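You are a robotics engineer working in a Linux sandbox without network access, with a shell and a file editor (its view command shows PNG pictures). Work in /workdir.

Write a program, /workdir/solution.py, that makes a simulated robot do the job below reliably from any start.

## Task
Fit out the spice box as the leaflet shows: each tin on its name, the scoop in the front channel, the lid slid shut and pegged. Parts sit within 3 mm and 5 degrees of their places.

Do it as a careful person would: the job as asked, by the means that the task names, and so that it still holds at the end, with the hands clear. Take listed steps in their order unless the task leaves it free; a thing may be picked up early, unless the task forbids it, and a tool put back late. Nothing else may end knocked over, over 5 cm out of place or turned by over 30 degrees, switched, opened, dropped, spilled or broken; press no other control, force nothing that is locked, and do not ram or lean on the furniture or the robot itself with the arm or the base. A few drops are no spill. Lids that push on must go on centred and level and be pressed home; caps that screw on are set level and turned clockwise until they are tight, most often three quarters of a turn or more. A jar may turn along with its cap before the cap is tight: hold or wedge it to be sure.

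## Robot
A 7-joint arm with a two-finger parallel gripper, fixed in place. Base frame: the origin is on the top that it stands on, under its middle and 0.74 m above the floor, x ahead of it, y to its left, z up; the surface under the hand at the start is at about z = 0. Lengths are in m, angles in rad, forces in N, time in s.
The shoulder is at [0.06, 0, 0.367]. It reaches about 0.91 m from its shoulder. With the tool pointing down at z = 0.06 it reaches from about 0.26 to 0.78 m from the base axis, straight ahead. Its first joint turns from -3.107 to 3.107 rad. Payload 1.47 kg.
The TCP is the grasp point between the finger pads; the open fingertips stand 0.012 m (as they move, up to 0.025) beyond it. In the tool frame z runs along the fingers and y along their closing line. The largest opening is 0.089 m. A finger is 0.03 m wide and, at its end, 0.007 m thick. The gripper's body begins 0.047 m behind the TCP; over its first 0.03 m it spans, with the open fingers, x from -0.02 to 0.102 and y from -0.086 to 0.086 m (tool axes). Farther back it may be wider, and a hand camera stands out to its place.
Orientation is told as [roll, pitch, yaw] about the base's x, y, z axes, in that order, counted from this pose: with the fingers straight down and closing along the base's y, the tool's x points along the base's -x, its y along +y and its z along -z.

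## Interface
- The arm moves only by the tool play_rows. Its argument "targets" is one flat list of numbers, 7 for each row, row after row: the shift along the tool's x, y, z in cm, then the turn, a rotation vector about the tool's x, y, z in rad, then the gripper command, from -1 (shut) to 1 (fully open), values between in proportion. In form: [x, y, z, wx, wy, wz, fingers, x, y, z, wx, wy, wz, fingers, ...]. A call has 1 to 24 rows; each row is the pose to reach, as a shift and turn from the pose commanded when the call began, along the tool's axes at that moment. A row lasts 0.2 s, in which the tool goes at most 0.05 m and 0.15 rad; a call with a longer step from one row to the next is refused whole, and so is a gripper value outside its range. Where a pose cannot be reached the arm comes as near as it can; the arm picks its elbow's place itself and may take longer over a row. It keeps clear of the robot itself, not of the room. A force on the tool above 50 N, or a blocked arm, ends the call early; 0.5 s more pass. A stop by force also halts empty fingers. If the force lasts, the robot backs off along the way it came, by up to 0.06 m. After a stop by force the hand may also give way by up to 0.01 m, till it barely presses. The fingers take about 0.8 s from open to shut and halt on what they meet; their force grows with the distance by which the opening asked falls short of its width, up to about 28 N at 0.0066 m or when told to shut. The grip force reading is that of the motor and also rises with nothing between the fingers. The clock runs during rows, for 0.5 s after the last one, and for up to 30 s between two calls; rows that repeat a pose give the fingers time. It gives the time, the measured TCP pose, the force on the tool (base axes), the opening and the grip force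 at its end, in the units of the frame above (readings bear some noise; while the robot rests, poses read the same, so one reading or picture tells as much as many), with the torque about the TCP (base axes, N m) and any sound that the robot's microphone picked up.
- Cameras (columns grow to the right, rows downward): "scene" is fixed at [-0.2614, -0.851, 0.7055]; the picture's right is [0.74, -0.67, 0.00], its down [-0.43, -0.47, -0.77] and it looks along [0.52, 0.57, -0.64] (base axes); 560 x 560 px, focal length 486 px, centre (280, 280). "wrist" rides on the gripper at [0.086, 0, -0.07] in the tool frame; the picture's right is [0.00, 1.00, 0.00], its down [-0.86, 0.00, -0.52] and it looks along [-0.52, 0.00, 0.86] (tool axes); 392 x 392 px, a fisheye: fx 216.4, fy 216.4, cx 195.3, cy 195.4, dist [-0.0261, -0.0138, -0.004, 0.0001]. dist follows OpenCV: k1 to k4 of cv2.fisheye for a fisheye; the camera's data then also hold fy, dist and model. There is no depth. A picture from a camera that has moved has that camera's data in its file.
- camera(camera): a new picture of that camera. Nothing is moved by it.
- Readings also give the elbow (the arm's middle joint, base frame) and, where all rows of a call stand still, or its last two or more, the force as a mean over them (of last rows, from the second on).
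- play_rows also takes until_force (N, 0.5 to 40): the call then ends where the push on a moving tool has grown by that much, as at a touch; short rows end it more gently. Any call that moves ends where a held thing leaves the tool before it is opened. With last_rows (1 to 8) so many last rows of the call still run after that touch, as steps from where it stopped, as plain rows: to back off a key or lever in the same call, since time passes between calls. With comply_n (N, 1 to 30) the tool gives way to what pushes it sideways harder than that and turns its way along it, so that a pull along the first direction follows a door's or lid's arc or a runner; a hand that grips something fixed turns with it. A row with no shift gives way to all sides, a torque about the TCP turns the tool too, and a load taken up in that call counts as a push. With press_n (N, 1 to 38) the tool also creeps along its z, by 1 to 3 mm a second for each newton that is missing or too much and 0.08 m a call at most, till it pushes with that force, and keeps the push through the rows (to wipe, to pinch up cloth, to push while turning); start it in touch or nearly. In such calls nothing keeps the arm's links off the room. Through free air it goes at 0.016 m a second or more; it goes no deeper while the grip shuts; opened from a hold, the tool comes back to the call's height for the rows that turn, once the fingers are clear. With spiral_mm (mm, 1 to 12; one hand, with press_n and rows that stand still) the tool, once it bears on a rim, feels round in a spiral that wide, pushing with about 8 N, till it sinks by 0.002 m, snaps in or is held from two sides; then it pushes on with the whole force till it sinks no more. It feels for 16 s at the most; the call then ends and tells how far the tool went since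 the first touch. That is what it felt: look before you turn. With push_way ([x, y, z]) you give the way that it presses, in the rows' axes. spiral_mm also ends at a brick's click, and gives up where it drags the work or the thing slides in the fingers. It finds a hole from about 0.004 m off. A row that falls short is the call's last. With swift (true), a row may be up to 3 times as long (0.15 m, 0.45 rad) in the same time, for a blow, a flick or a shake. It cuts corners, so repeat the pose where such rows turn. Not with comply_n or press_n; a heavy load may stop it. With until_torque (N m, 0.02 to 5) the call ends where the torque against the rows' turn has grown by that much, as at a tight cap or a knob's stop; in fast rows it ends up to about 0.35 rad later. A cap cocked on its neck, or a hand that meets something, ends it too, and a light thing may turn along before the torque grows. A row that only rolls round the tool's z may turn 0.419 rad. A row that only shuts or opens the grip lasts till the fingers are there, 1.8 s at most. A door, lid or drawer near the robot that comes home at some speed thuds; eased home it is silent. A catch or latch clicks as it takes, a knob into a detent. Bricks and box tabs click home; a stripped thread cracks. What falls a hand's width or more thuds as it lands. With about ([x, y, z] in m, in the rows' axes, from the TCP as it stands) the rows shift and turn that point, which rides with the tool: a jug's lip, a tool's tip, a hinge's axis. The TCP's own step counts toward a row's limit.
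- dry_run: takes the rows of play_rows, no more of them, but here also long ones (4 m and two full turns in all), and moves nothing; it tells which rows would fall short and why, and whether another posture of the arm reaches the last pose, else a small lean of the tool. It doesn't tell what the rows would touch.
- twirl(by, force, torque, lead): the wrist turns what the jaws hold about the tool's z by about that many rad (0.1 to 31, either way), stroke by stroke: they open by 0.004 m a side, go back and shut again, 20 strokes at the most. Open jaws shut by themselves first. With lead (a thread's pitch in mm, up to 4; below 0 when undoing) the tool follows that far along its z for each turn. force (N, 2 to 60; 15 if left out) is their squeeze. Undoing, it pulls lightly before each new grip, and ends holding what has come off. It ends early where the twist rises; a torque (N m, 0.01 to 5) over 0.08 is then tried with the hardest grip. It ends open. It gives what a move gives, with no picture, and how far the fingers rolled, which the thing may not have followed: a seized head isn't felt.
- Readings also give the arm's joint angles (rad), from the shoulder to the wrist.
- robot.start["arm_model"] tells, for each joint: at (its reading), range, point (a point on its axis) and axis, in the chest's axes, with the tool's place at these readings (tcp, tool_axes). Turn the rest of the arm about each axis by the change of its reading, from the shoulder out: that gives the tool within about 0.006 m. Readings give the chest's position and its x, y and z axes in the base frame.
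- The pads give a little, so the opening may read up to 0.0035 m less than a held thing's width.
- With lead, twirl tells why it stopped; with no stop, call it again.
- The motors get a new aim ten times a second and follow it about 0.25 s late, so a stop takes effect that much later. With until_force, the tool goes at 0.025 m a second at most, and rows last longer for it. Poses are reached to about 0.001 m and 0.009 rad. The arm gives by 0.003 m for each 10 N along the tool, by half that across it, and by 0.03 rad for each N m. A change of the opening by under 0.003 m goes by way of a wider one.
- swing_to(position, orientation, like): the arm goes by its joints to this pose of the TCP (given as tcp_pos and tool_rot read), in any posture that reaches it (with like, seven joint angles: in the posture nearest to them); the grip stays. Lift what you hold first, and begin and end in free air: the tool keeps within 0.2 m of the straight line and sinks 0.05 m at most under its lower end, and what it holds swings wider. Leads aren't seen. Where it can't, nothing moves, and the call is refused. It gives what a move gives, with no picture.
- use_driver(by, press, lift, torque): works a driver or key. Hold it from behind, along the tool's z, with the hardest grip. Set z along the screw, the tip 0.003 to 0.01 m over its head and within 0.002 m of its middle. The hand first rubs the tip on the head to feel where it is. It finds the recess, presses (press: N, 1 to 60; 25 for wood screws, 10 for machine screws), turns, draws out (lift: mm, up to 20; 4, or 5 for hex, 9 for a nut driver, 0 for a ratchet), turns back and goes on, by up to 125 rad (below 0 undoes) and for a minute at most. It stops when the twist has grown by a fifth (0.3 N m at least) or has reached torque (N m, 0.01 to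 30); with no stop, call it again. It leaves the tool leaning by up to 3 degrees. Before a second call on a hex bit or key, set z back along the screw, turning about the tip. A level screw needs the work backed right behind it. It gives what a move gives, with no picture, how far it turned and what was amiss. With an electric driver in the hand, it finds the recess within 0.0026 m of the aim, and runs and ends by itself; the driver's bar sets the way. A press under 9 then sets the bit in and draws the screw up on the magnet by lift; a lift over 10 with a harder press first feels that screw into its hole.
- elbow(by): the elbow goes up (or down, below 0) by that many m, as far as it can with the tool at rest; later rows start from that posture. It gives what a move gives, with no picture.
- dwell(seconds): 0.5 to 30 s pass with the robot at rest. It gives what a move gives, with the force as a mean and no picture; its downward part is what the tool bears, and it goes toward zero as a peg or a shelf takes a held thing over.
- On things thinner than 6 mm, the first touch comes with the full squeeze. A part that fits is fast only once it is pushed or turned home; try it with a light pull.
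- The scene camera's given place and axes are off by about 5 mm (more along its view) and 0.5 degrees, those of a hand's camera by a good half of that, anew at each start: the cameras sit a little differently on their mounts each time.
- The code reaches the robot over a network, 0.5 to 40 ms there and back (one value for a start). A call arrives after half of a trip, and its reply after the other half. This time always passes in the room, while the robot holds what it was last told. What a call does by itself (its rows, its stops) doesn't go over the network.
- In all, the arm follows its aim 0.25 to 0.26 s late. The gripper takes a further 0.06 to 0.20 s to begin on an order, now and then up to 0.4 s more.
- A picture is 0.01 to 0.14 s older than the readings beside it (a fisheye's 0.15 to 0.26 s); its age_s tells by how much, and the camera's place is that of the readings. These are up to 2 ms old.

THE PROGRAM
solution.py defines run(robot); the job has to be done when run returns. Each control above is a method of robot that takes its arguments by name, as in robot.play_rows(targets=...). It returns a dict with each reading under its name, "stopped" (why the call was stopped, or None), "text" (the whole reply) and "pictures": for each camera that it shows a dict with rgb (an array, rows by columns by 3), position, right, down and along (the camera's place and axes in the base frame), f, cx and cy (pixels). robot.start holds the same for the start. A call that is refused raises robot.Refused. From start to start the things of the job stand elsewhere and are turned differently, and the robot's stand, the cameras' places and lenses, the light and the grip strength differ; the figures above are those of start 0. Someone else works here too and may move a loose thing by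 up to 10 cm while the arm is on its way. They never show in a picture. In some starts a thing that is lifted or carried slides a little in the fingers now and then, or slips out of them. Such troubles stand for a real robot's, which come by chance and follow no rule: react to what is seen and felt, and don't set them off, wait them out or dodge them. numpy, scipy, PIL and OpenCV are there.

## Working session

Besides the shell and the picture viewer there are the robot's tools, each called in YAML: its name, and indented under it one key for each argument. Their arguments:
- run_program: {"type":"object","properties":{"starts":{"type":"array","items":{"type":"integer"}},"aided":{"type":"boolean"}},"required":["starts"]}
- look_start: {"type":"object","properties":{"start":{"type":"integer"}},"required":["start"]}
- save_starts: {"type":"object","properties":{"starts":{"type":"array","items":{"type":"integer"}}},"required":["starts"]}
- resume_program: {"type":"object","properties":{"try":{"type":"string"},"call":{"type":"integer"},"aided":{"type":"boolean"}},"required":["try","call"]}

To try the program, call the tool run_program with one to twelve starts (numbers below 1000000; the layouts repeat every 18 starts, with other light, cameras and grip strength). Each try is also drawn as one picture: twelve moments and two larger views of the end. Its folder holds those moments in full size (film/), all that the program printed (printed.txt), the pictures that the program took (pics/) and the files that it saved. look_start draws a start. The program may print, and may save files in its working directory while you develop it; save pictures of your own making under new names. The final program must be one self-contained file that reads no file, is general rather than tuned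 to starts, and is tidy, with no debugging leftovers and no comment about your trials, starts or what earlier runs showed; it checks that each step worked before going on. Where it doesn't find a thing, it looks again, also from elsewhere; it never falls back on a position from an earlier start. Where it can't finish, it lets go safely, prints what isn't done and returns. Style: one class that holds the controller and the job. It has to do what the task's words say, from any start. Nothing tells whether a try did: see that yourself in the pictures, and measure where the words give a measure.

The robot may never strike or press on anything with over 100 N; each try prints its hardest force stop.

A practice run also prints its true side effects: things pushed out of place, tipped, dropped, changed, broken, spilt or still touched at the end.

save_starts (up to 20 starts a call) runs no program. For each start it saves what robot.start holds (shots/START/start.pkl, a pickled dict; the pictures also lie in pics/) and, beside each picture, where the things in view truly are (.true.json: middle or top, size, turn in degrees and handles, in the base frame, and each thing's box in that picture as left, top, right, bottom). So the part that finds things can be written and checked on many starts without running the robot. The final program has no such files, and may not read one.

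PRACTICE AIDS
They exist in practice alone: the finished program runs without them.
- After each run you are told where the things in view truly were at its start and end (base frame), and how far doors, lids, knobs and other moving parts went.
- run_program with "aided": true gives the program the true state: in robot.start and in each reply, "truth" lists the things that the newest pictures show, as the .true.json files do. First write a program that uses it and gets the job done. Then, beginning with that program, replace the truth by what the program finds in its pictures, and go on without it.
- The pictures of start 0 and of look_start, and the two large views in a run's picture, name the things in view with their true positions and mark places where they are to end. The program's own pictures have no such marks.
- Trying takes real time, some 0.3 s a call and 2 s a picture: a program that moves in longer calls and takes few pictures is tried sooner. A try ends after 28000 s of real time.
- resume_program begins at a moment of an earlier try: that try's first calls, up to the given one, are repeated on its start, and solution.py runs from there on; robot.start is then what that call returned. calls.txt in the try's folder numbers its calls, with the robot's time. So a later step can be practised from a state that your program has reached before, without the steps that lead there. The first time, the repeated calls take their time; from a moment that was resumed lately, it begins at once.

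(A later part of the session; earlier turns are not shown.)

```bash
        room = cv2.distanceTransform(cv2.morphologyEx(free, cv2.MORPH_CLOSE, np.ones((3, 3))), cv2.DIST_L2, 5) * 0.004

        def gap(points):
            i, j = np.moveaxis(np.round((points[..., :2] - grid[0, 0, :2]) / 0.004).astype(int), -1, 0)
            return room[np.clip(i, 0, room.shape[0] - 1), np.clip(j, 0, room.shape[1] - 1)]
        return gap

    def surroundings(self):
        return self.leaflet + [(SOLID_BOX, self.box)]

    def contents(self):
        """What may hide an edge in or near the box."""
        things = [(model, self.box @ T) for model, T in self.fitted]
        return things + ([(SHAPES[self.held], self.hand @ self.carried)] if self.held else [])

    def find_box(self, views, calibrate=False):
        model = SHAPES['box' if self.fitted else 'empty box']
        for _, guess in self.scan(model, np.eye(4), views, (0.36, 0), 0.6, 0.004, self.leaflet, most=2):
            if not self.leaflet:
                self.leaflet = [(SHAPES['leaflet'], T) for mark, T in
                                self.scan(SHAPES['leaflet'], np.eye(4), views, guess[:2, 3], 0.55, 0.008, most=1) if mark > 0.12]
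            middle = guess[:3, 3] + (0, 0, 0.04)
            stands = ((60, 0.2, 12), (130, 0.16, 25), (180, 0.24, 8), (230, 0.16, 12), (300, 0.2, 25)) if calibrate else ((180, 0.24, 8),)
            close = [self.look_at(middle, bearing(middle) + turn * DEG, z, slant) for turn, z, slant in stands]
            T = self.scan(model, np.eye(4), close[-1:], middle, 0.12, 0.003, most=1)[0][1]
            close = [v for v in close if self.support(model, T, [v])[1] > 0.3]
            if len(close) < (4 if calibrate else 1):
                continue
            self.box, mount = T, self.mount
            T = self.fit(model, T, close, (5, 5, 0, 0, 0, 3), self.contents(), reaches=(6, 4, 3, 2, 1.5, 1.5), calibrate=calibrate)
            if self.support(model, T, close, self.contents())[0] > 0.7:
                self.box = T
                return close
            self.mount = mount
        raise Trouble('the box was not found')

    def track_box(self, view):
        """Bring the box's pose up to date from a picture; False if it does not show the box near where it was."""
        model, before = SHAPES['box'], self.box
        for reach in (0, 0.03, 0.13):
            if reach:
                found = self.scan(model, np.eye(4), [view], before[:2, 3], reach, 0.0025, self.contents()[len(self.fitted):], most=1)
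                self.box = found[0][1]
            self.box = self.fit(model, self.box, [view], (3, 3, 0, 0, 0, 2), self.contents(), reaches=(4, 3, 2, 1.5))
            if self.support(model, self.box, [view], self.contents())[0] > 0.6:
                return True
        self.box = before
        return False

    def see_box(self, view):
        """Track the box, from higher up if need be; False if the hand had to move for it."""
        if self.track_box(view):
            return True
        for height in (0.22, 0.3):
            if self.track_box(self.look_at(self.box[:3, 3], angles(self.hand)[0], height, 5)):
                return False
        if self.held:
            raise Trouble('the box is no longer in sight')
        self.find_box(self.survey())
        return False

    def take_stock(self, views):
        """Find the boards in a survey and take nearer pictures of each."""
        grid, _, shown = self.ground(views, ('board',), 0.01)
        shown[(np.abs(apply(inv(self.box), grid)[..., :2]) < (0.11, 0.095)).all(2)] = 0
        mask = cv2.morphologyEx((shown > 0.45).astype(np.uint8), cv2.MORPH_OPEN, np.ones((2, 2)))
        outlines = cv2.findContours(cv2.morphologyEx(mask, cv2.MORPH_CLOSE, np.ones((7, 7))), cv2.RETR_EXTERNAL, cv2.CHAIN_APPROX_SIMPLE)[0]
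        middles = [cv2.minAreaRect(c)[0] for c in sorted(outlines, key=cv2.contourArea)[::-1][:2] if cv2.contourArea(c) > 500]
        self.boards = [grid[int(row), int(col)] for col, row in middles]
        self.boards.sort(key=lambda p: np.linalg.norm(p - self.hand[:3, 3]))
        self.overview, self.emptied = list(views), []
        for middle in self.boards:
            self.overview += [self.look_at(middle, bearing(middle) + turn * DEG, 0.26, 12) for turn in (125, 235)]

    @staticmethod
    def rests(name):
        """The ways that a part may rest, on the table or on a board."""
        ways = [np.eye(4)] + ([mm(-18, 0, 7, pitch=90)] if name == 'peg' else [])
        heights = {'scoop': (16, 10, 0)}.get(name, (10, 0))
        return [mm(z=z) @ way for way in ways for z in heights]

    def refine(self, name, T, views, others):
        """The best fit near a rough pose, and its mark."""
        model = SHAPES[name]
        upright = tilt_of(T) < 0.6
        pivot = frame(apply(T, model.mid.mean(0)), angles(T)[0] if upright else 0)
        spin = 3 * bool(model.period or not upright)
        play = (3, 3, 3, 12, 3, spin) if name == 'scoop' else (3, 3, 0, 0, 0, spin)
        starts = [mm(x, yaw=yaw) for x in (0, -3, 3) for yaw in (0, -2, 2)] if 'divider' in name else [np.eye(4)]
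        if name == 'lid':
            T = self.hole_last(self.fit(model, T, views, play, others), views)
        fits = [self.fit(model, pivot @ start @ inv(pivot) @ T, views, play, others, pivot, (4, 3, 2, 1.5)) for start in starts]
        return max(((np.prod(self.support(model, T, views, others)), T) for T in fits), key=lambda f: f[0])

    def spot(self, name, views, centre, reach, rests=None):
        """The pose of a part that close pictures show within reach of a centre, or None."""
        others = self.leaflet + [(SHAPES['box'], self.box)] + self.contents()
        found = [self.refine(name, T, views, others) for rest in rests or self.rests(name)
                 for _, T in self.scan(SHAPES[name], rest, views, centre, reach, 0.002 if reach > 0.05 else 0.0013, others, most=2)
                 if not any(model is SHAPES[name] and np.linalg.norm((pose - T)[:2, 3]) < 0.015 for model, pose in others)]
        mark, T = max(found, key=lambda f: f[0], default=(0, None))
        self.note('spot', name, round(mark, 2), T)
        return T if mark > 0.36 else None

    def find(self, name):
        """Where a loose part is: from the overview and a close picture, looking afresh if it is not there."""
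        model = SHAPES[name]
        for again in range(3):
            if again:
                self.take_stock(self.survey(0.27 + 0.06 * again))
            guesses = [guess for middle in self.boards + [self.box[:3, 3]] * again
                       for guess in self.scan(model, self.rests(name)[0], self.overview, middle, 0.3, 0.003, self.surroundings())
                       if not any(np.linalg.norm(guess[1][:2, 3] - p) < 0.02 for p in self.emptied)]
            for mark, guess in sorted(guesses, key=lambda g: -g[0])[:3]:
                self.note('guess', name, round(mark, 2), guess)
                point = apply(guess, model.mid.mean(0))
                yaw = angles(guess)[0] if model.period else angles(self.box)[0]
                yaw = min(yaw, yaw + np.pi, key=lambda a: self.strain(frame(point, a)))
                view = self.look_at(point, yaw, 0.19 if name == 'lid' else 0.15, 10, 0.04 * ('divider' in name))
                T = self.spot(name, [view], point, 0.025)
                T = self.spot(name, [view], point, 0.13) if T is None else T
                if T is not None:
                    return T, view
        raise Trouble(f'the {name} was not found')
E
cat > src/job.py <<'E'
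    # ---------------------------------------------------------------- handling

    @staticmethod
    def grasps(name, pose):
        """(cost, the hand's pose in the part's frame) for the ways to take a part that can go on to its place."""
        if name == 'long divider':
            return [(0, mm(0, 0, 50, yaw)) for yaw in (0, 180)]
        if name == 'short divider':
            return [(0, mm(yaw=yaw) @ mm(22, 0, 50)) for yaw in (0, 180)]
        if name == 'scoop':
            return [(0.3 * (yaw == 0), mm(-25, 0, 28.5, yaw)) for yaw in (0, 180)]
        if name == 'lid':
            return [(abs(yaw) / 60 + abs(lean) / 12, mm(z=20, yaw=yaw, pitch=lean) @ mm(z=16 + abs(lean) / 8))
                    for yaw in range(-150, 181, 30) for lean in (0, -15, 15)]
        if name == 'peg' and tilt_of(pose) > 0.6:
            level = inv(pose) @ frame(apply(pose, np.array([0, 0, 29 * MM])), np.arctan2(pose[1, 2], pose[0, 2]))
            return [(0, level @ mm(-10.6, 0, 5.1, pitch=45) @ mm(z=25))]
        if name == 'peg':
            return [(0, mm(z=48, yaw=yaw)) for yaw in range(0, 360, 20)]
        return [(abs(lean) / 10, mm(z=40, yaw=yaw, pitch=lean) @ mm(z=19.5 + abs(lean) / 4)) for yaw in (0, 90, 180, 270) for lean in (0, -12)]

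    @staticmethod
    def rough_grasps(name, pose):
        """Ways to take a part that only serve to put it down somewhere better."""
        if name == 'scoop':
            return [(abs(roll) / 20 + abs(x + 25) / 30, mm(x, 0, 7, yaw, roll=roll) @ mm(z=21.5 + abs(roll) / 12))
                    for x in (-25, -10, -40) for yaw in (0, 180) for roll in (0, -15, 15, -25, 25, -35, 35, -45, 45)]
        if name == 'peg' and tilt_of(pose) > 0.6:
            level = inv(pose) @ frame(apply(pose, np.array([0, 0, 27 * MM])), np.arctan2(pose[1, 2], pose[0, 2]))
            return [(abs(x) / 10 + abs(turn) / 20, level @ mm(yaw=turn) @ mm(x, 0, 20, yaw))
                    for x in (0, 6, 12, 16, -6, -12) for turn in (0, -20, 20) for yaw in (0, 180)]
        return []

    @staticmethod
    def seats(name, place, grasp):
        """(cost, pose in the box's frame) in which a part may be let go."""
        if name == 'scoop':
            return [(0, place @ mm(55, 1.5, 0) @ mm(pitch=14) @ mm(-55))]
        if name == 'peg':
            lean = np.arctan2(grasp[1, 2], grasp[0, 2]) if tilt_of(grasp) > 0.3 else None
            if lean is not None:
                return [(abs(yaw) / 20, place @ frame(yaw=yaw * DEG - lean)) for yaw in (0, -20, 20, -40, 40)]
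            return [(abs(yaw) / 200, place @ frame(yaw=yaw * DEG - angles(grasp)[0])) for yaw in range(-180, 180, 45)]
        if name in TINS:
            return [(3 * (yaw != 0), place @ mm(yaw=yaw)) for yaw in (0, 90, 180, 270)]
        return [(0, place @ mm(yaw=yaw)) for yaw in (0, 180)[:1 + ('divider' in name)]]

    def options(self, name, pose, place, near):
        """(cost, grasp, seat), the best first, for each way to take a part and fit it that looks clear."""
        out = []
        for cost, grasp in self.grasps(name, pose):
            if self.collides(pose @ grasp, JAWS[name][0], near, 0.001) or self.collides(pose @ grasp, JAWS[name][0], self.leaflet, 0.005):
                continue
            for extra, seat in self.seats(name, place, grasp):
                ends = [pose @ grasp, self.box @ seat @ grasp] + [self.box @ frame((RUN_UP, 0, 0)) @ seat @ grasp] * (name == 'lid')
                out.append((cost + extra + sum(map(self.strain, ends)) + 0.05 * turn_of(inv(self.hand) @ ends[0]), grasp, seat))
        return sorted((option for option in out if option[0] < 10), key=lambda option: option[0])

    def neighbours(self, name, pose, view):
        """What stands so near a part that the fingers have to mind it."""
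        near = [(SOLID_BOX, self.box)] if np.abs(apply(inv(self.box), pose[:3, 3])[:2] / (0.1, 0.085)).max() > 1 else []
        if name == 'peg':
            block = SHAPES['block']
            T = self.scan(block, mm(z=10), [view], pose[:2, 3], 0.06, 0.0013, [(SHAPES['peg'], pose)], most=1)[0][1]
            T = self.fit(block, T, [view], (2, 2, 0, 0, 0, 4))
            self.note('block', np.round(self.support(block, T, [view]), 2), T)
            if np.prod(self.support(block, T, [view])) > 0.3:
                near.append((block, T))
        return near

    def can_take(self, name, take):
        opening, self.opening = self.opening, JAWS[name][0]
        able = self.reachable([take @ mm(z=60)], 0.135) and self.reachable([take @ mm(z=60), take, take @ mm(z=40)])
        self.opening = opening
        return able

    def lettering(self, pose, view):
        """A tin's pose turned so that its name reads from -y, as the labels in the box do."""
        ticks = np.arange(-24, 24.1, 0.5)
        top = self.sample(view.rgb, self.project(view, apply(pose, MM * lattice(ticks, ticks, [30]).reshape(97, 97, 3))), cv2.INTER_CUBIC).mean(2)
        fine = np.abs(top - cv2.GaussianBlur(top, (0, 0), 2.5))
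        band = lattice(np.arange(-12, 12.1), np.arange(-16.5, -11.4), [0])
        yaw = max(range(0, 360, 2), key=lambda a: np.sqrt(self.sample(fine, 2 * apply(mm(yaw=a), band)[:, 1::-1] + 48)).mean())
        return pose @ mm(yaw=yaw)

    def take(self, name, pose, grasp, view):
        """Look again from right above a part, grip it and lift it clear."""
        wide, width, _ = JAWS[name]
        self.opening = wide
        self.travel(pose @ grasp @ mm(z=60))
        rest = frame((*-pose[:2, 3], 0)) @ pose
        now = self.spot(name, [view, self.look()], pose[:2, 3], 0.008, [rest] + [r for r in self.rests(name) if abs(tilt_of(r) - tilt_of(rest)) < 0.6])
        if now is None:
            raise Trouble(f'the {name} is no longer where it was seen')
        if not SHAPES[name].period and tilt_of(now) < 0.6:
            now[:3, :3] = pose[:3, :3]
        pose = min(now, now @ mm(yaw=180), key=lambda T: turn_of(inv(pose) @ T))
        goal = pose @ grasp
        self.settle(goal @ mm(z=22))
        if self.touch(goal, 4) and np.linalg.norm((self.hand - goal)[:3, 3]) > 0.004:
            raise Trouble(f'the fingers met something on their way to the {name}')
        if np.abs((self.hand - goal)[:2, 3]).max() > 0.6 * MM:
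            self.settle(goal)
        self.fingers(0)
        self.note('grip', name, self.state['width'], inv(goal) @ self.hand)
        if not width - 0.002 < self.state['width'] < width + 0.005:
            raise Trouble(f'the fingers did not close on the {name}')
        self.held, self.carried = name, inv(self.hand) @ pose
        self.emptied.append(pose[:2, 3])
        squared = frame((0, -apply(self.carried, inv(self.carried)[:3, 3] * (1, 0, 1) * bool(SHAPES[name].period) * (name != 'lid')
                                   + (not SHAPES[name].period or name == 'lid') * np.array([0, 0, 0.03]))[1], 0))
        self.carried = squared @ self.carried
        self.move(self.hand @ mm(z=15), step=0.006)
        self.move(self.hand @ mm(z=25), step=0.015)
        out = frame((*0.01 * (self.hand[:2, 3] - AXIS) / radius(self.hand[:3, 3]), 0))
        clear = self.hand
        while plate_gap(apply(clear @ self.carried, SHAPES[name].mid)) < 0.012 or (name == 'lid' and radius(clear[:3, 3]) < 0.21):
            clear = out @ clear
        self.move(clear, step=0.015)

    def carry_height(self):
        """The hand's height at which the held part clears the box, and the lid also the robot's plate."""
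        sag = self.hand[2, 3] - apply(self.hand @ self.carried, np.vstack([SHAPES[self.held].mid, np.zeros(3)]))[:, 2].min()
        return max(0.125, sag + (0.115 if self.held == 'lid' else 0.085))

    def check_hold(self, view):
        """Measure how the part sits in the fingers now."""
        model, pivot = SHAPES[self.held], view.hand @ mm(z=-15)
        play = {'peg': (0.3, 0.3, 2, 0.5, 0.7, 0), 'lid': (1, 1, 2, 2, 3, 2)}.get(self.held, (2, 0.5, 2, 0.7, 2, 1))

        def fitted(start):
            T = self.fit(model, pivot @ start @ inv(pivot) @ view.hand @ self.carried, [view], play, pivot=pivot)
            return np.prod(self.support(model, T, [view])), T

        mark, T = fitted(np.eye(4))
        self.note('hold', self.held, np.round(self.support(model, T, [view]), 2), inv(pivot) @ T @ inv(view.hand @ self.carried) @ pivot)
        self.carried = inv(view.hand) @ T

    def hand_for(self, pose):
        """The hand's pose that puts the held part at a pose in the box's frame."""
        return self.box @ pose @ inv(self.carried)

    def line_up(self, pose, looks=1):
        """Bring the held part to a pose in the box's frame, measuring both the box and the hold there."""
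        for _ in range(looks + 3):
            self.travel(self.hand_for(pose), min(self.carry_height(), max(self.hand[2, 3], self.hand_for(pose)[2, 3])))
            view = self.look()
            self.check_hold(view)
            if self.see_box(view) and np.linalg.norm((self.hand_for(pose) - self.hand)[:3, 3]) < 0.008:
                return view
        raise Trouble('the box keeps moving')

    def depth_left(self, seat):
        return (inv(self.box) @ self.hand @ self.carried)[2, 3] - seat[2, 3]

    def let_go(self, lift=0.05):
        name, self.held = self.held, None
        self.fingers(JAWS[name][2])
        self.move(self.hand @ mm(z=20), step=0.008)
        self.move(frame((0, 0, lift)) @ self.hand)

    def set_aside(self, name, place):
        """Put the held part down on free table, turned so that it is easy to take again."""
        gap = self.free_table(self.overview)
        spots = lattice(np.arange(0, 0.7, 0.02), np.arange(-0.6, 0.6, 0.02), [0])
        size = np.linalg.norm(SHAPES[name].mid[:, :2], axis=1).max()
        spots = spots[(radius(spots) > 0.27) & (radius(spots) < 0.55) & (plate_gap(spots[:, None]) > size + 0.04)]
        merit = np.minimum(gap(spots), size + 0.045) - 0.03 * np.linalg.norm(spots - self.hand[:3, 3], axis=1)
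        now = self.hand @ self.carried
        low = min(self.rests(name), key=lambda r: abs(tilt_of(r) - tilt_of(now)) + r[2, 3])[2, 3]
        poses = [frame((*spots[merit.argmax(), :2], low), yaw * DEG) @ frame(-now[:3, 3]) @ now for yaw in range(0, 360, 20)]
        near = [(SOLID_BOX, self.box)]
        pose = min(poses, key=lambda T: self.strain(T @ inv(self.carried)) + min([o[0] for o in self.options(name, T, place, near)] + [10])
                   + 10 * self.collides(T @ inv(self.carried), JAWS[name][0], near + self.leaflet, 0.005))
        goal = pose @ inv(self.carried)
        self.travel(frame((0, 0, 0.03)) @ goal, self.carry_height())
        self.touch(frame((0, 0, -0.004)) @ goal, 2.5, 0.002)
        pose = self.hand @ self.carried
        self.held = None
        self.fingers(JAWS[name][0])
        self.move(self.hand @ mm(z=50), step=0.015)
        return pose

    def fetch(self, name, place):
        """Find a part and take it in a way that suits its place; returns the seat to bring it to."""
        pose, view = self.find(name)
        for _ in range(3):
            pose = self.lettering(pose, view) if name in TINS else pose
            near = self.neighbours(name, pose, view)
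            for cost, grasp, seat in self.options(name, pose, place, near)[:8]:
                if self.can_take(name, pose @ grasp):
                    self.note('take', name, round(cost, 1), pose @ grasp)
                    self.take(name, pose, grasp, view)
                    return seat
            rough = sorted(self.rough_grasps(name, pose), key=lambda g: g[0] + self.strain(pose @ g[1]))
            rough = [g for _, g in rough if self.strain(pose @ g) < 10 and not self.collides(pose @ g, JAWS[name][0], near + self.leaflet, 0.001)]
            grasp = next((g for g in rough if self.can_take(name, pose @ g)), None)
            if grasp is None:
                break
            self.note('rough', name, pose @ grasp)
            self.take(name, pose, grasp, view)
            point = apply(self.set_aside(name, place), SHAPES[name].mid.mean(0))
            view = self.look_at(point, angles(self.hand)[0], 0.15)
            pose = self.spot(name, [view], point, 0.06)
            if pose is None:
                break
        raise Trouble(f'found no way to take the {name}')

    # ------------------------------------------------------------- the fitting

    def lower_in(self, name, seat):
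        """Lower a divider, a tin or the scoop into the box until it stands."""
        away = {'long divider': mm(x=2), 'short divider': mm(y=-2)}.get(name, np.eye(4))
        entry = {'long divider': 52, 'short divider': 50.5, 'scoop': 18}.get(name, 50)
        along = np.abs(seat[:3, 0]) * MM
        for nudge in (0, -0.7, 0.7, -1.4, 1.4):
            self.line_up(away @ mm(z=75 if name != 'scoop' else 45) @ seat)
            if 'divider' in name:
                self.line_up(away @ mm(z=entry + 1) @ seat)
            aim = frame(nudge * along) @ seat
            self.settle(self.hand_for(mm(z=entry) @ aim))
            self.touch(self.hand_for(mm(z=-3) @ aim), 7 if 'divider' in name else 3, 0.002 if name == 'scoop' else 0.003)
            self.note('down', name, inv(seat) @ inv(self.box) @ self.hand @ self.carried, self.state['stopped'])
            if self.depth_left(seat) < 0.004:
                return self.let_go()
            self.move(frame((0, 0, 0.072 - (self.hand @ self.carried)[2, 3])) @ self.hand, step=0.01)
        raise Trouble(f'the {name} does not go in')

    def slide_lid(self, seat):
        """Lay the lid's leading edge on the low wall and slide it home."""
        def at(out, up=0.5):
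            return frame((out, 0, up * MM)) @ seat

        self.line_up(at(RUN_UP, 57))
        for up in (0.5, -1.0, 1.5, -2.5):
            self.line_up(at(RUN_UP, 14))
            self.settle(self.hand_for(at(RUN_UP, up)))
            self.touch(self.hand_for(at(RUN_UP - 0.03, up)), 4, 0.002)
            out = (inv(self.box) @ self.hand @ self.carried)[0, 3] - seat[0, 3]
            self.note('porch', round(out / MM, 1), self.state['stopped'])
            if out < RUN_UP - 0.026:
                break
            self.move(self.hand_for(at(RUN_UP, up)), step=0.005)
        else:
            raise Trouble('the lid does not enter its groove')
        for goal in (0.07, 0.015, -0.0015, -0.002, -0.002, -0.003):
            view = self.look()
            self.check_hold(view)
            self.track_box(view)
            out = (inv(self.box) @ self.hand @ self.carried)[0, 3] - seat[0, 3]
            self.note('slide', inv(seat) @ inv(self.box) @ self.hand @ self.carried, self.box)
            if out < 0.0006:
                break
            self.touch(self.hand_for(at(goal, 0.6)), 14, 0.004)
        self.let_go()

    def push_peg(self, seat):
        """Put the peg through the lid into the box's hole."""
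        self.line_up(mm(z=45) @ seat)
        self.settle(self.hand_for(mm(z=21) @ seat), 0.25 * MM)
        self.touch(self.hand_for(mm(z=-2) @ seat), 3, 0.0015)
        self.note('peg', inv(seat) @ inv(self.box) @ self.hand @ self.carried, self.state['stopped'])
        if self.depth_left(seat) > 0.009:
            down = FLIP * (self.hand[:3, :3].T @ (0, 0, -1))
            self.play([self.hand] * 8, press_n=8, spiral_mm=3, push_way=[float(v) for v in down])
            self.note('spiral', inv(seat) @ inv(self.box) @ self.hand @ self.carried, self.state['text'][-300:])
        if self.depth_left(seat) > 0.009:
            self.move(frame((0, 0, 0.03)) @ self.hand, step=0.01)
            raise Trouble('the peg does not go in')
        self.let_go()

    def seated(self, name, place):
        """Look at a part's place; how the part lies against it, or None if it is not there."""
        model = SHAPES[name]
        point = apply(self.box @ place, model.mid.mean(0))
        view = self.look_at(point, angles(self.hand)[0], 0.19 if name in ('lid', 'long divider') else 0.15, 8)
        self.fitted.append((model, place))
        try:
            if not self.see_box(view):
                view = self.look_at(apply(self.box @ place, model.mid.mean(0)), angles(self.hand)[0], 0.17, 8)
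                self.track_box(view)
        finally:
            self.fitted.pop()
        others = [(SHAPES['box'], self.box)] + self.contents()
        T = self.fit(model, self.box @ place, [view], (2, 2, 1, 0, 0, 2 * bool(model.period)), others, reaches=(4, 3, 2, 1.5))
        marks = self.support(model, T, [view], others)
        self.note('seated', name, np.round(marks, 2), inv(self.box @ place) @ T)
        return inv(self.box @ place) @ T if marks[0] > 0.4 else None

    def make_room(self):
        """If the robot's plate or column is in the way of the lid's run-up, slide the box round until it is not."""
        rim = MM * np.array([p for p in lattice(np.linspace(-96, 96, 13), np.linspace(-81, 81, 11), [0]) if abs(p[0]) > 95 or abs(p[1]) > 80])

        def room(T):
            start = T @ frame((RUN_UP + 0.002, 0, 0))
            return min(plate_gap(apply(start, rim * (0.98, 0.93, 1))), radius(start[:3, 3]) - 0.18)

        for _ in range(3):
            if room(self.box) > 0.006:
                return
            middle, yaw = self.box[:3, 3], angles(self.box)[0]
            gap = self.free_table([self.look_at(middle, bearing(middle) + turn * DEG, 0.3, 5) for turn in (90, 180, 270)] + self.overview, 'box')
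            shifts = lattice(np.arange(-0.12, 0.121, 0.01), np.arange(-0.12, 0.121, 0.01), np.arange(-120, 121, 6) * DEG)
            for dx, dy, turn in sorted(shifts, key=lambda s: np.hypot(s[0], s[1]) + 0.1 * abs(s[2])):
                way = [frame(middle + np.array([dx, dy, 0]) * min(1, 2 * s), yaw + turn * s * s) for s in np.linspace(1, 0.125, 8)][::-1]
                if room(way[-1]) > 0.022 and all(gap(apply(T, rim)).min() > 0.006 and plate_gap(apply(T, rim)) > 0.004 for T in way):
                    break
            else:
                raise Trouble('there is no room to slide the lid in')
            grips = [mm(-3.5, y, 78, turn) for y in (-76, 76) for turn in (0, 180)]
            grip = min(grips, key=lambda g: max(self.strain(T @ g) for T in [self.box] + way) + 20 * max(0, 0.09 - plate_gap((self.box @ g)[None, :3, 3])))
            self.note('room', way[-1], grip)
            self.opening = 0.02
            self.travel(self.box @ grip @ mm(z=60))
            before = self.box
            if not self.see_box(self.look()) or np.linalg.norm((self.box - before)[:3, 3]) > 0.005:
                continue
            self.settle(self.box @ grip @ mm(z=22))
            if not self.touch(self.box @ grip, 5):
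                self.fingers(0)
                for T in way:
                    self.move(T @ grip, step=0.008)
                self.box = way[-1]
                self.fingers(0.02)
            self.move(self.hand @ mm(z=50), step=0.015)
            self.see_box(self.look_at(self.box[:3, 3], angles(self.hand)[0], 0.2))
            self.note('moved', self.box)

    def fit_part(self, name, place):
        if name == 'lid':
            self.make_room()
        seat = self.fetch(name, place)
        if name == 'lid':
            self.slide_lid(seat)
        elif name == 'peg':
            self.push_peg(seat)
        else:
            self.lower_in(name, seat)
        if self.seated(name, place) is None:
            raise Trouble(f'the {name} is not in its place')
        self.fitted.append((SHAPES[name], place))

    def run(self):
        views = self.survey()
        self.find_box(views, calibrate=True)
        self.take_stock(views)
        self.make_room()
        for name, place in STEPS:
            self.fit_part(name, place)
        self.move(frame((0, 0, 0.08)) @ self.hand)
E
cat > dev/devrun.py <<'E'

import pickle, traceback
class Dev(Job):
    def __init__(s,robot):
        super().__init__(robot); s.log=[]; s.lines=[]
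    def fmt(s,a):
        if isinstance(a,np.ndarray) and a.shape==(4,4): return '<%.1f %.1f %.1f|%.1f %.1f %.1f>'%(*a[:3,3]*1e3,*angles(a)/DEG)
        return str(a)[:300].replace('\n',' ')
    def note(s,*a):
        s.lines.append('%5.0f v%d '%(s.state['t'],len(s.log)-1)+' '.join(s.fmt(x) for x in a))
    def play(s,poses,**o):
        try: return super().play(poses,**o)
        finally:
            st=s.state['stopped']
            if st and 'changed by as much' not in st: s.note('STOP',st)
            for k,v in s.state.items():
                if 'sound' in k or 'heard' in k: s.note('SOUND',v)
    def look(s):
        s.state=s.robot.dwell(seconds=0.6); r=s.robot.camera(camera='wrist'); pic=r['pictures']['wrist']
        s.log.append(dict(pic=pic,hand=s.hand,width=s.state['width'],q=s.state['joint angles'],truth=r.get('truth'),held=s.held,carried=s.carried,box=s.box,mount=s.mount,nfit=len(s.fitted),t=s.state['t']))
        return s.develop(pic,s.hand,s.state['width'])
def run(robot):
    J=Dev(robot)
    try: J.run()
    except Exception as e:
        J.lines.append(traceback.format_exc()); print('EXC',repr(e)[:200])
    print('fitted',len(J.fitted))
    open('notes.txt','w').write('\n'.join(J.lines)+'\n'); pickle.dump(J.log,open('log.pkl','wb'))
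E
cat > build.sh <<'E'
#!/bin/bash
cd /workdir
{ cat src/geom.py; printf '\n\nclass Job:\n    """The robot'"'"'s controller and the job that it does."""\n\n'; cat src/arm.py; echo; cat src/see.py; echo; cat src/find.py; echo; cat src/job.py; } > dev/core.py
cat dev/core.py dev/devrun.py > solution.py
python -m py_compile solution.py
E
chmod +x build.sh; ./build.sh; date
```

```text
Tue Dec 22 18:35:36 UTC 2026
```

run_program:
  starts: [9,11]
  aided: true

```text
start 9: the program ran to its end; ended at 158 s after 115 calls; force stops 0; side effects: sp long is still touched; picture: runs/013_start9/film.png
truly, at the start (base frame, m): spice box middle [0.313, 0.196, 0.035], turned -88.0 degrees; long divider middle [0.41, -0.097, 0.032], turned -90.0 degrees; short divider middle [0.47, -0.028, 0.032], turned -90.0 degrees; short divider middle [0.47, -0.168, 0.032], turned -90.0 degrees; turmeric tin middle [0.309, 0.484, 0.033], turned -69.0 degrees; chilli tin middle [0.4, 0.41, 0.033], turned -87.0 degrees; cumin tin middle [0.302, 0.566, 0.033], turned -78.0 degrees; kokum tin middle [0.394, 0.491, 0.033], turned -96.0 degrees; salt tin middle [0.299, 0.412, 0.033], turned -1.0 degrees; coriander tin middle [0.387, 0.573, 0.033], turned -105.0 degrees; spice scoop middle [0.224, 0.477, 0.022], turned -85.0 degrees; sliding lid middle [0.29, -0.054, 0.024], turned 97.0 degrees; lid peg middle [0.265, -0.207, 0.029], turned -90.0 degrees; divider board middle [0.345, -0.097, 0.016], turned -90.0 degrees; spice box leaflet middle [0.606, 0.334, 0.133], turned -95.0 degrees
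truly, at the end (base frame, m): spice box middle [0.313, 0.196, 0.035], turned -88.0 degrees; long divider middle [0.33, 0.197, 0.101], turned 92.0 degrees; short divider middle [0.47, -0.028, 0.032], turned -90.0 degrees; turmeric tin middle [0.309, 0.484, 0.033], turned -69.0 degrees; chilli tin middle [0.4, 0.41, 0.033], turned -87.0 degrees; cumin tin middle [0.302, 0.566, 0.033], turned -78.0 degrees; kokum tin middle [0.394, 0.491, 0.033], turned -96.0 degrees; salt tin middle [0.299, 0.412, 0.033], turned -1.0 degrees; coriander tin middle [0.387, 0.573, 0.033], turned -105.0 degrees; spice scoop middle [0.224, 0.477, 0.022], turned -85.0 degrees; sliding lid middle [0.29, -0.054, 0.024], turned 97.0 degrees; lid peg middle [0.265, -0.207, 0.029], turned -90.0 degrees; spice box leaflet middle [0.606, 0.334, 0.133], turned -95.0 degrees; tin board middle [0.319, 0.485, 0.008], turned -85.0 degrees; divider board middle [0.345, -0.097, 0.016], turned -90.0 degrees
EXC Trouble('the long divider does not go in')
fitted 0

start 11: the program ran to its end; ended at 729 s after 569 calls; force stops 0; side effects: none; picture: runs/013_start11/film.png
truly, at the start (base frame, m): spice box middle [0.309, 0.222, 0.035], turned -92.0 degrees; long divider middle [0.412, -0.04, 0.032], turned -89.0 degrees; short divider middle [0.47, 0.032, 0.032], turned -89.0 degrees; short divider middle [0.473, -0.108, 0.032], turned -89.0 degrees; turmeric tin middle [0.295, 0.535, 0.033], turned -80.0 degrees; chilli tin middle [0.371, 0.444, 0.033], turned -98.0 degrees; cumin tin middle [0.304, 0.616, 0.033], turned -89.0 degrees; kokum tin middle [0.38, 0.526, 0.033], turned -107.0 degrees; salt tin middle [0.287, 0.453, 0.033], turned -71.0 degrees; coriander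 tin middle [0.388, 0.607, 0.033], turned -116.0 degrees; spice scoop middle [0.211, 0.543, 0.022], turned -96.0 degrees; sliding lid middle [0.274, -0.019, 0.024], turned -89.0 degrees; lid peg middle [0.258, -0.214, 0.018], turned 174.0 degrees; spice box leaflet middle [0.563, 0.406, 0.133], turned -91.0 degrees; tin board middle [0.305, 0.534, 0.008], turned -96.0 degrees
truly, at the end (base frame, m): spice box middle [0.31, 0.222, 0.035], turned -93.0 degrees; sliding lid middle [0.31, 0.22, 0.072], turned -93.0 degrees; lid peg middle [0.306, 0.065, 0.017], turned -2.0 degrees; divider board middle [0.347, -0.041, 0.016], turned -89.0 degrees; spice box leaflet middle [0.563, 0.406, 0.133], turned -91.0 degrees
EXC Trouble('the peg slipped out of the fingers')
fitted 11
```

```bash
cd /workdir; cat runs/013_start9/notes.txt | cut -c1-200; tail -n 8 runs/013_start11/notes.txt | cut -c1-200
```

```text
   68 v12 guess long divider 0.58 <412.0 -96.0 10.0|92.8 0.0 0.0>
   77 v13 spot long divider 0.94 <409.6 -98.5 10.0|90.1 0.0 0.0>
   77 v13 take long divider 0.0 <409.6 -98.5 60.0|90.1 0.0 0.0>
   81 v14 spot long divider 0.83 <409.5 -98.2 10.0|90.0 0.0 0.0>
   91 v14 grip long divider 0.0049 <-0.1 -0.5 0.3|0.0 0.2 0.0>
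  103 v15 hold long divider [0.62 0.1 ] <-0.3 -0.4 0.7|0.3 0.4 0.1>
  105 v16 hold long divider [0.83 0.14] <-0.5 -0.1 0.5|-0.2 1.6 0.1>
  112 v16 down long divider <-0.5 0.3 23.1|0.0 -0.1 0.3> None
  115 v17 hold long divider [0.87 0.03] <0.9 0.1 -0.9|0.4 -4.4 -0.0>
  117 v18 hold long divider [0.89 0.07] <0.0 0.1 -1.1|0.0 -0.4 -0.0>
  122 v18 down long divider <-0.9 -0.1 26.5|-0.2 0.2 -0.1> None
  125 v19 hold long divider [0.88 0.13] <0.2 0.3 -0.9|0.2 -0.3 -0.1>
  127 v20 hold long divider [0.86 0.07] <0.2 -0.3 -1.0|0.0 0.2 -0.0>
  132 v20 down long divider <0.9 -0.3 20.2|0.2 -0.1 -0.3> None
  136 v21 hold long divider [0.81 0.13] <-0.0 0.1 -0.8|0.0 -0.3 -0.0>
  138 v22 hold long divider [0.87 0.07] <0.6 0.1 -1.0|-0.0 0.2 0.0>
  145 v22 down long divider <-0.5 0.1 17.3|0.2 -0.3 0.0> None
  149 v23 hold long divider [0.85 0.11] <0.0 0.0 -0.6|-0.1 -0.2 0.0>
  151 v24 hold long divider [0.84 0.06] <-0.2 -0.1 -0.8|0.0 0.1 0.0>
  156 v24 down long divider <1.5 1.9 16.3|0.1 -0.3 0.3> None
Traceback (most recent call last):
  File "solution.py", line 1110, in run
    try: J.run()
         ~~~~~^^
  File "solution.py", line 1085, in run
    self.fit_part(name, place)
    ~~~~~~~~~~~~~^^^^^^^^^^^^^
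  File "solution.py", line 1074, in fit_part
    self.lower_in(name, seat)
    ~~~~~~~~~~~~~^^^^^^^^^^^^
  File "solution.py", line 963, in lower_in
    raise Trouble(f'the {name} does not go in')
<run_path>.Trouble: the long divider does not go in

           ~~~~~~~~~^^^^^^^^^^^^^^^^^^^^^^
  File "solution.py", line 1098, in play
    try: return super().play(poses,**o)
                ~~~~~~~~~~~~^^^^^^^^^^^
  File "solution.py", line 256, in play
    raise Trouble(f'the {name} slipped out of the fingers')
<run_path>.Trouble: the peg slipped out of the fingers
```

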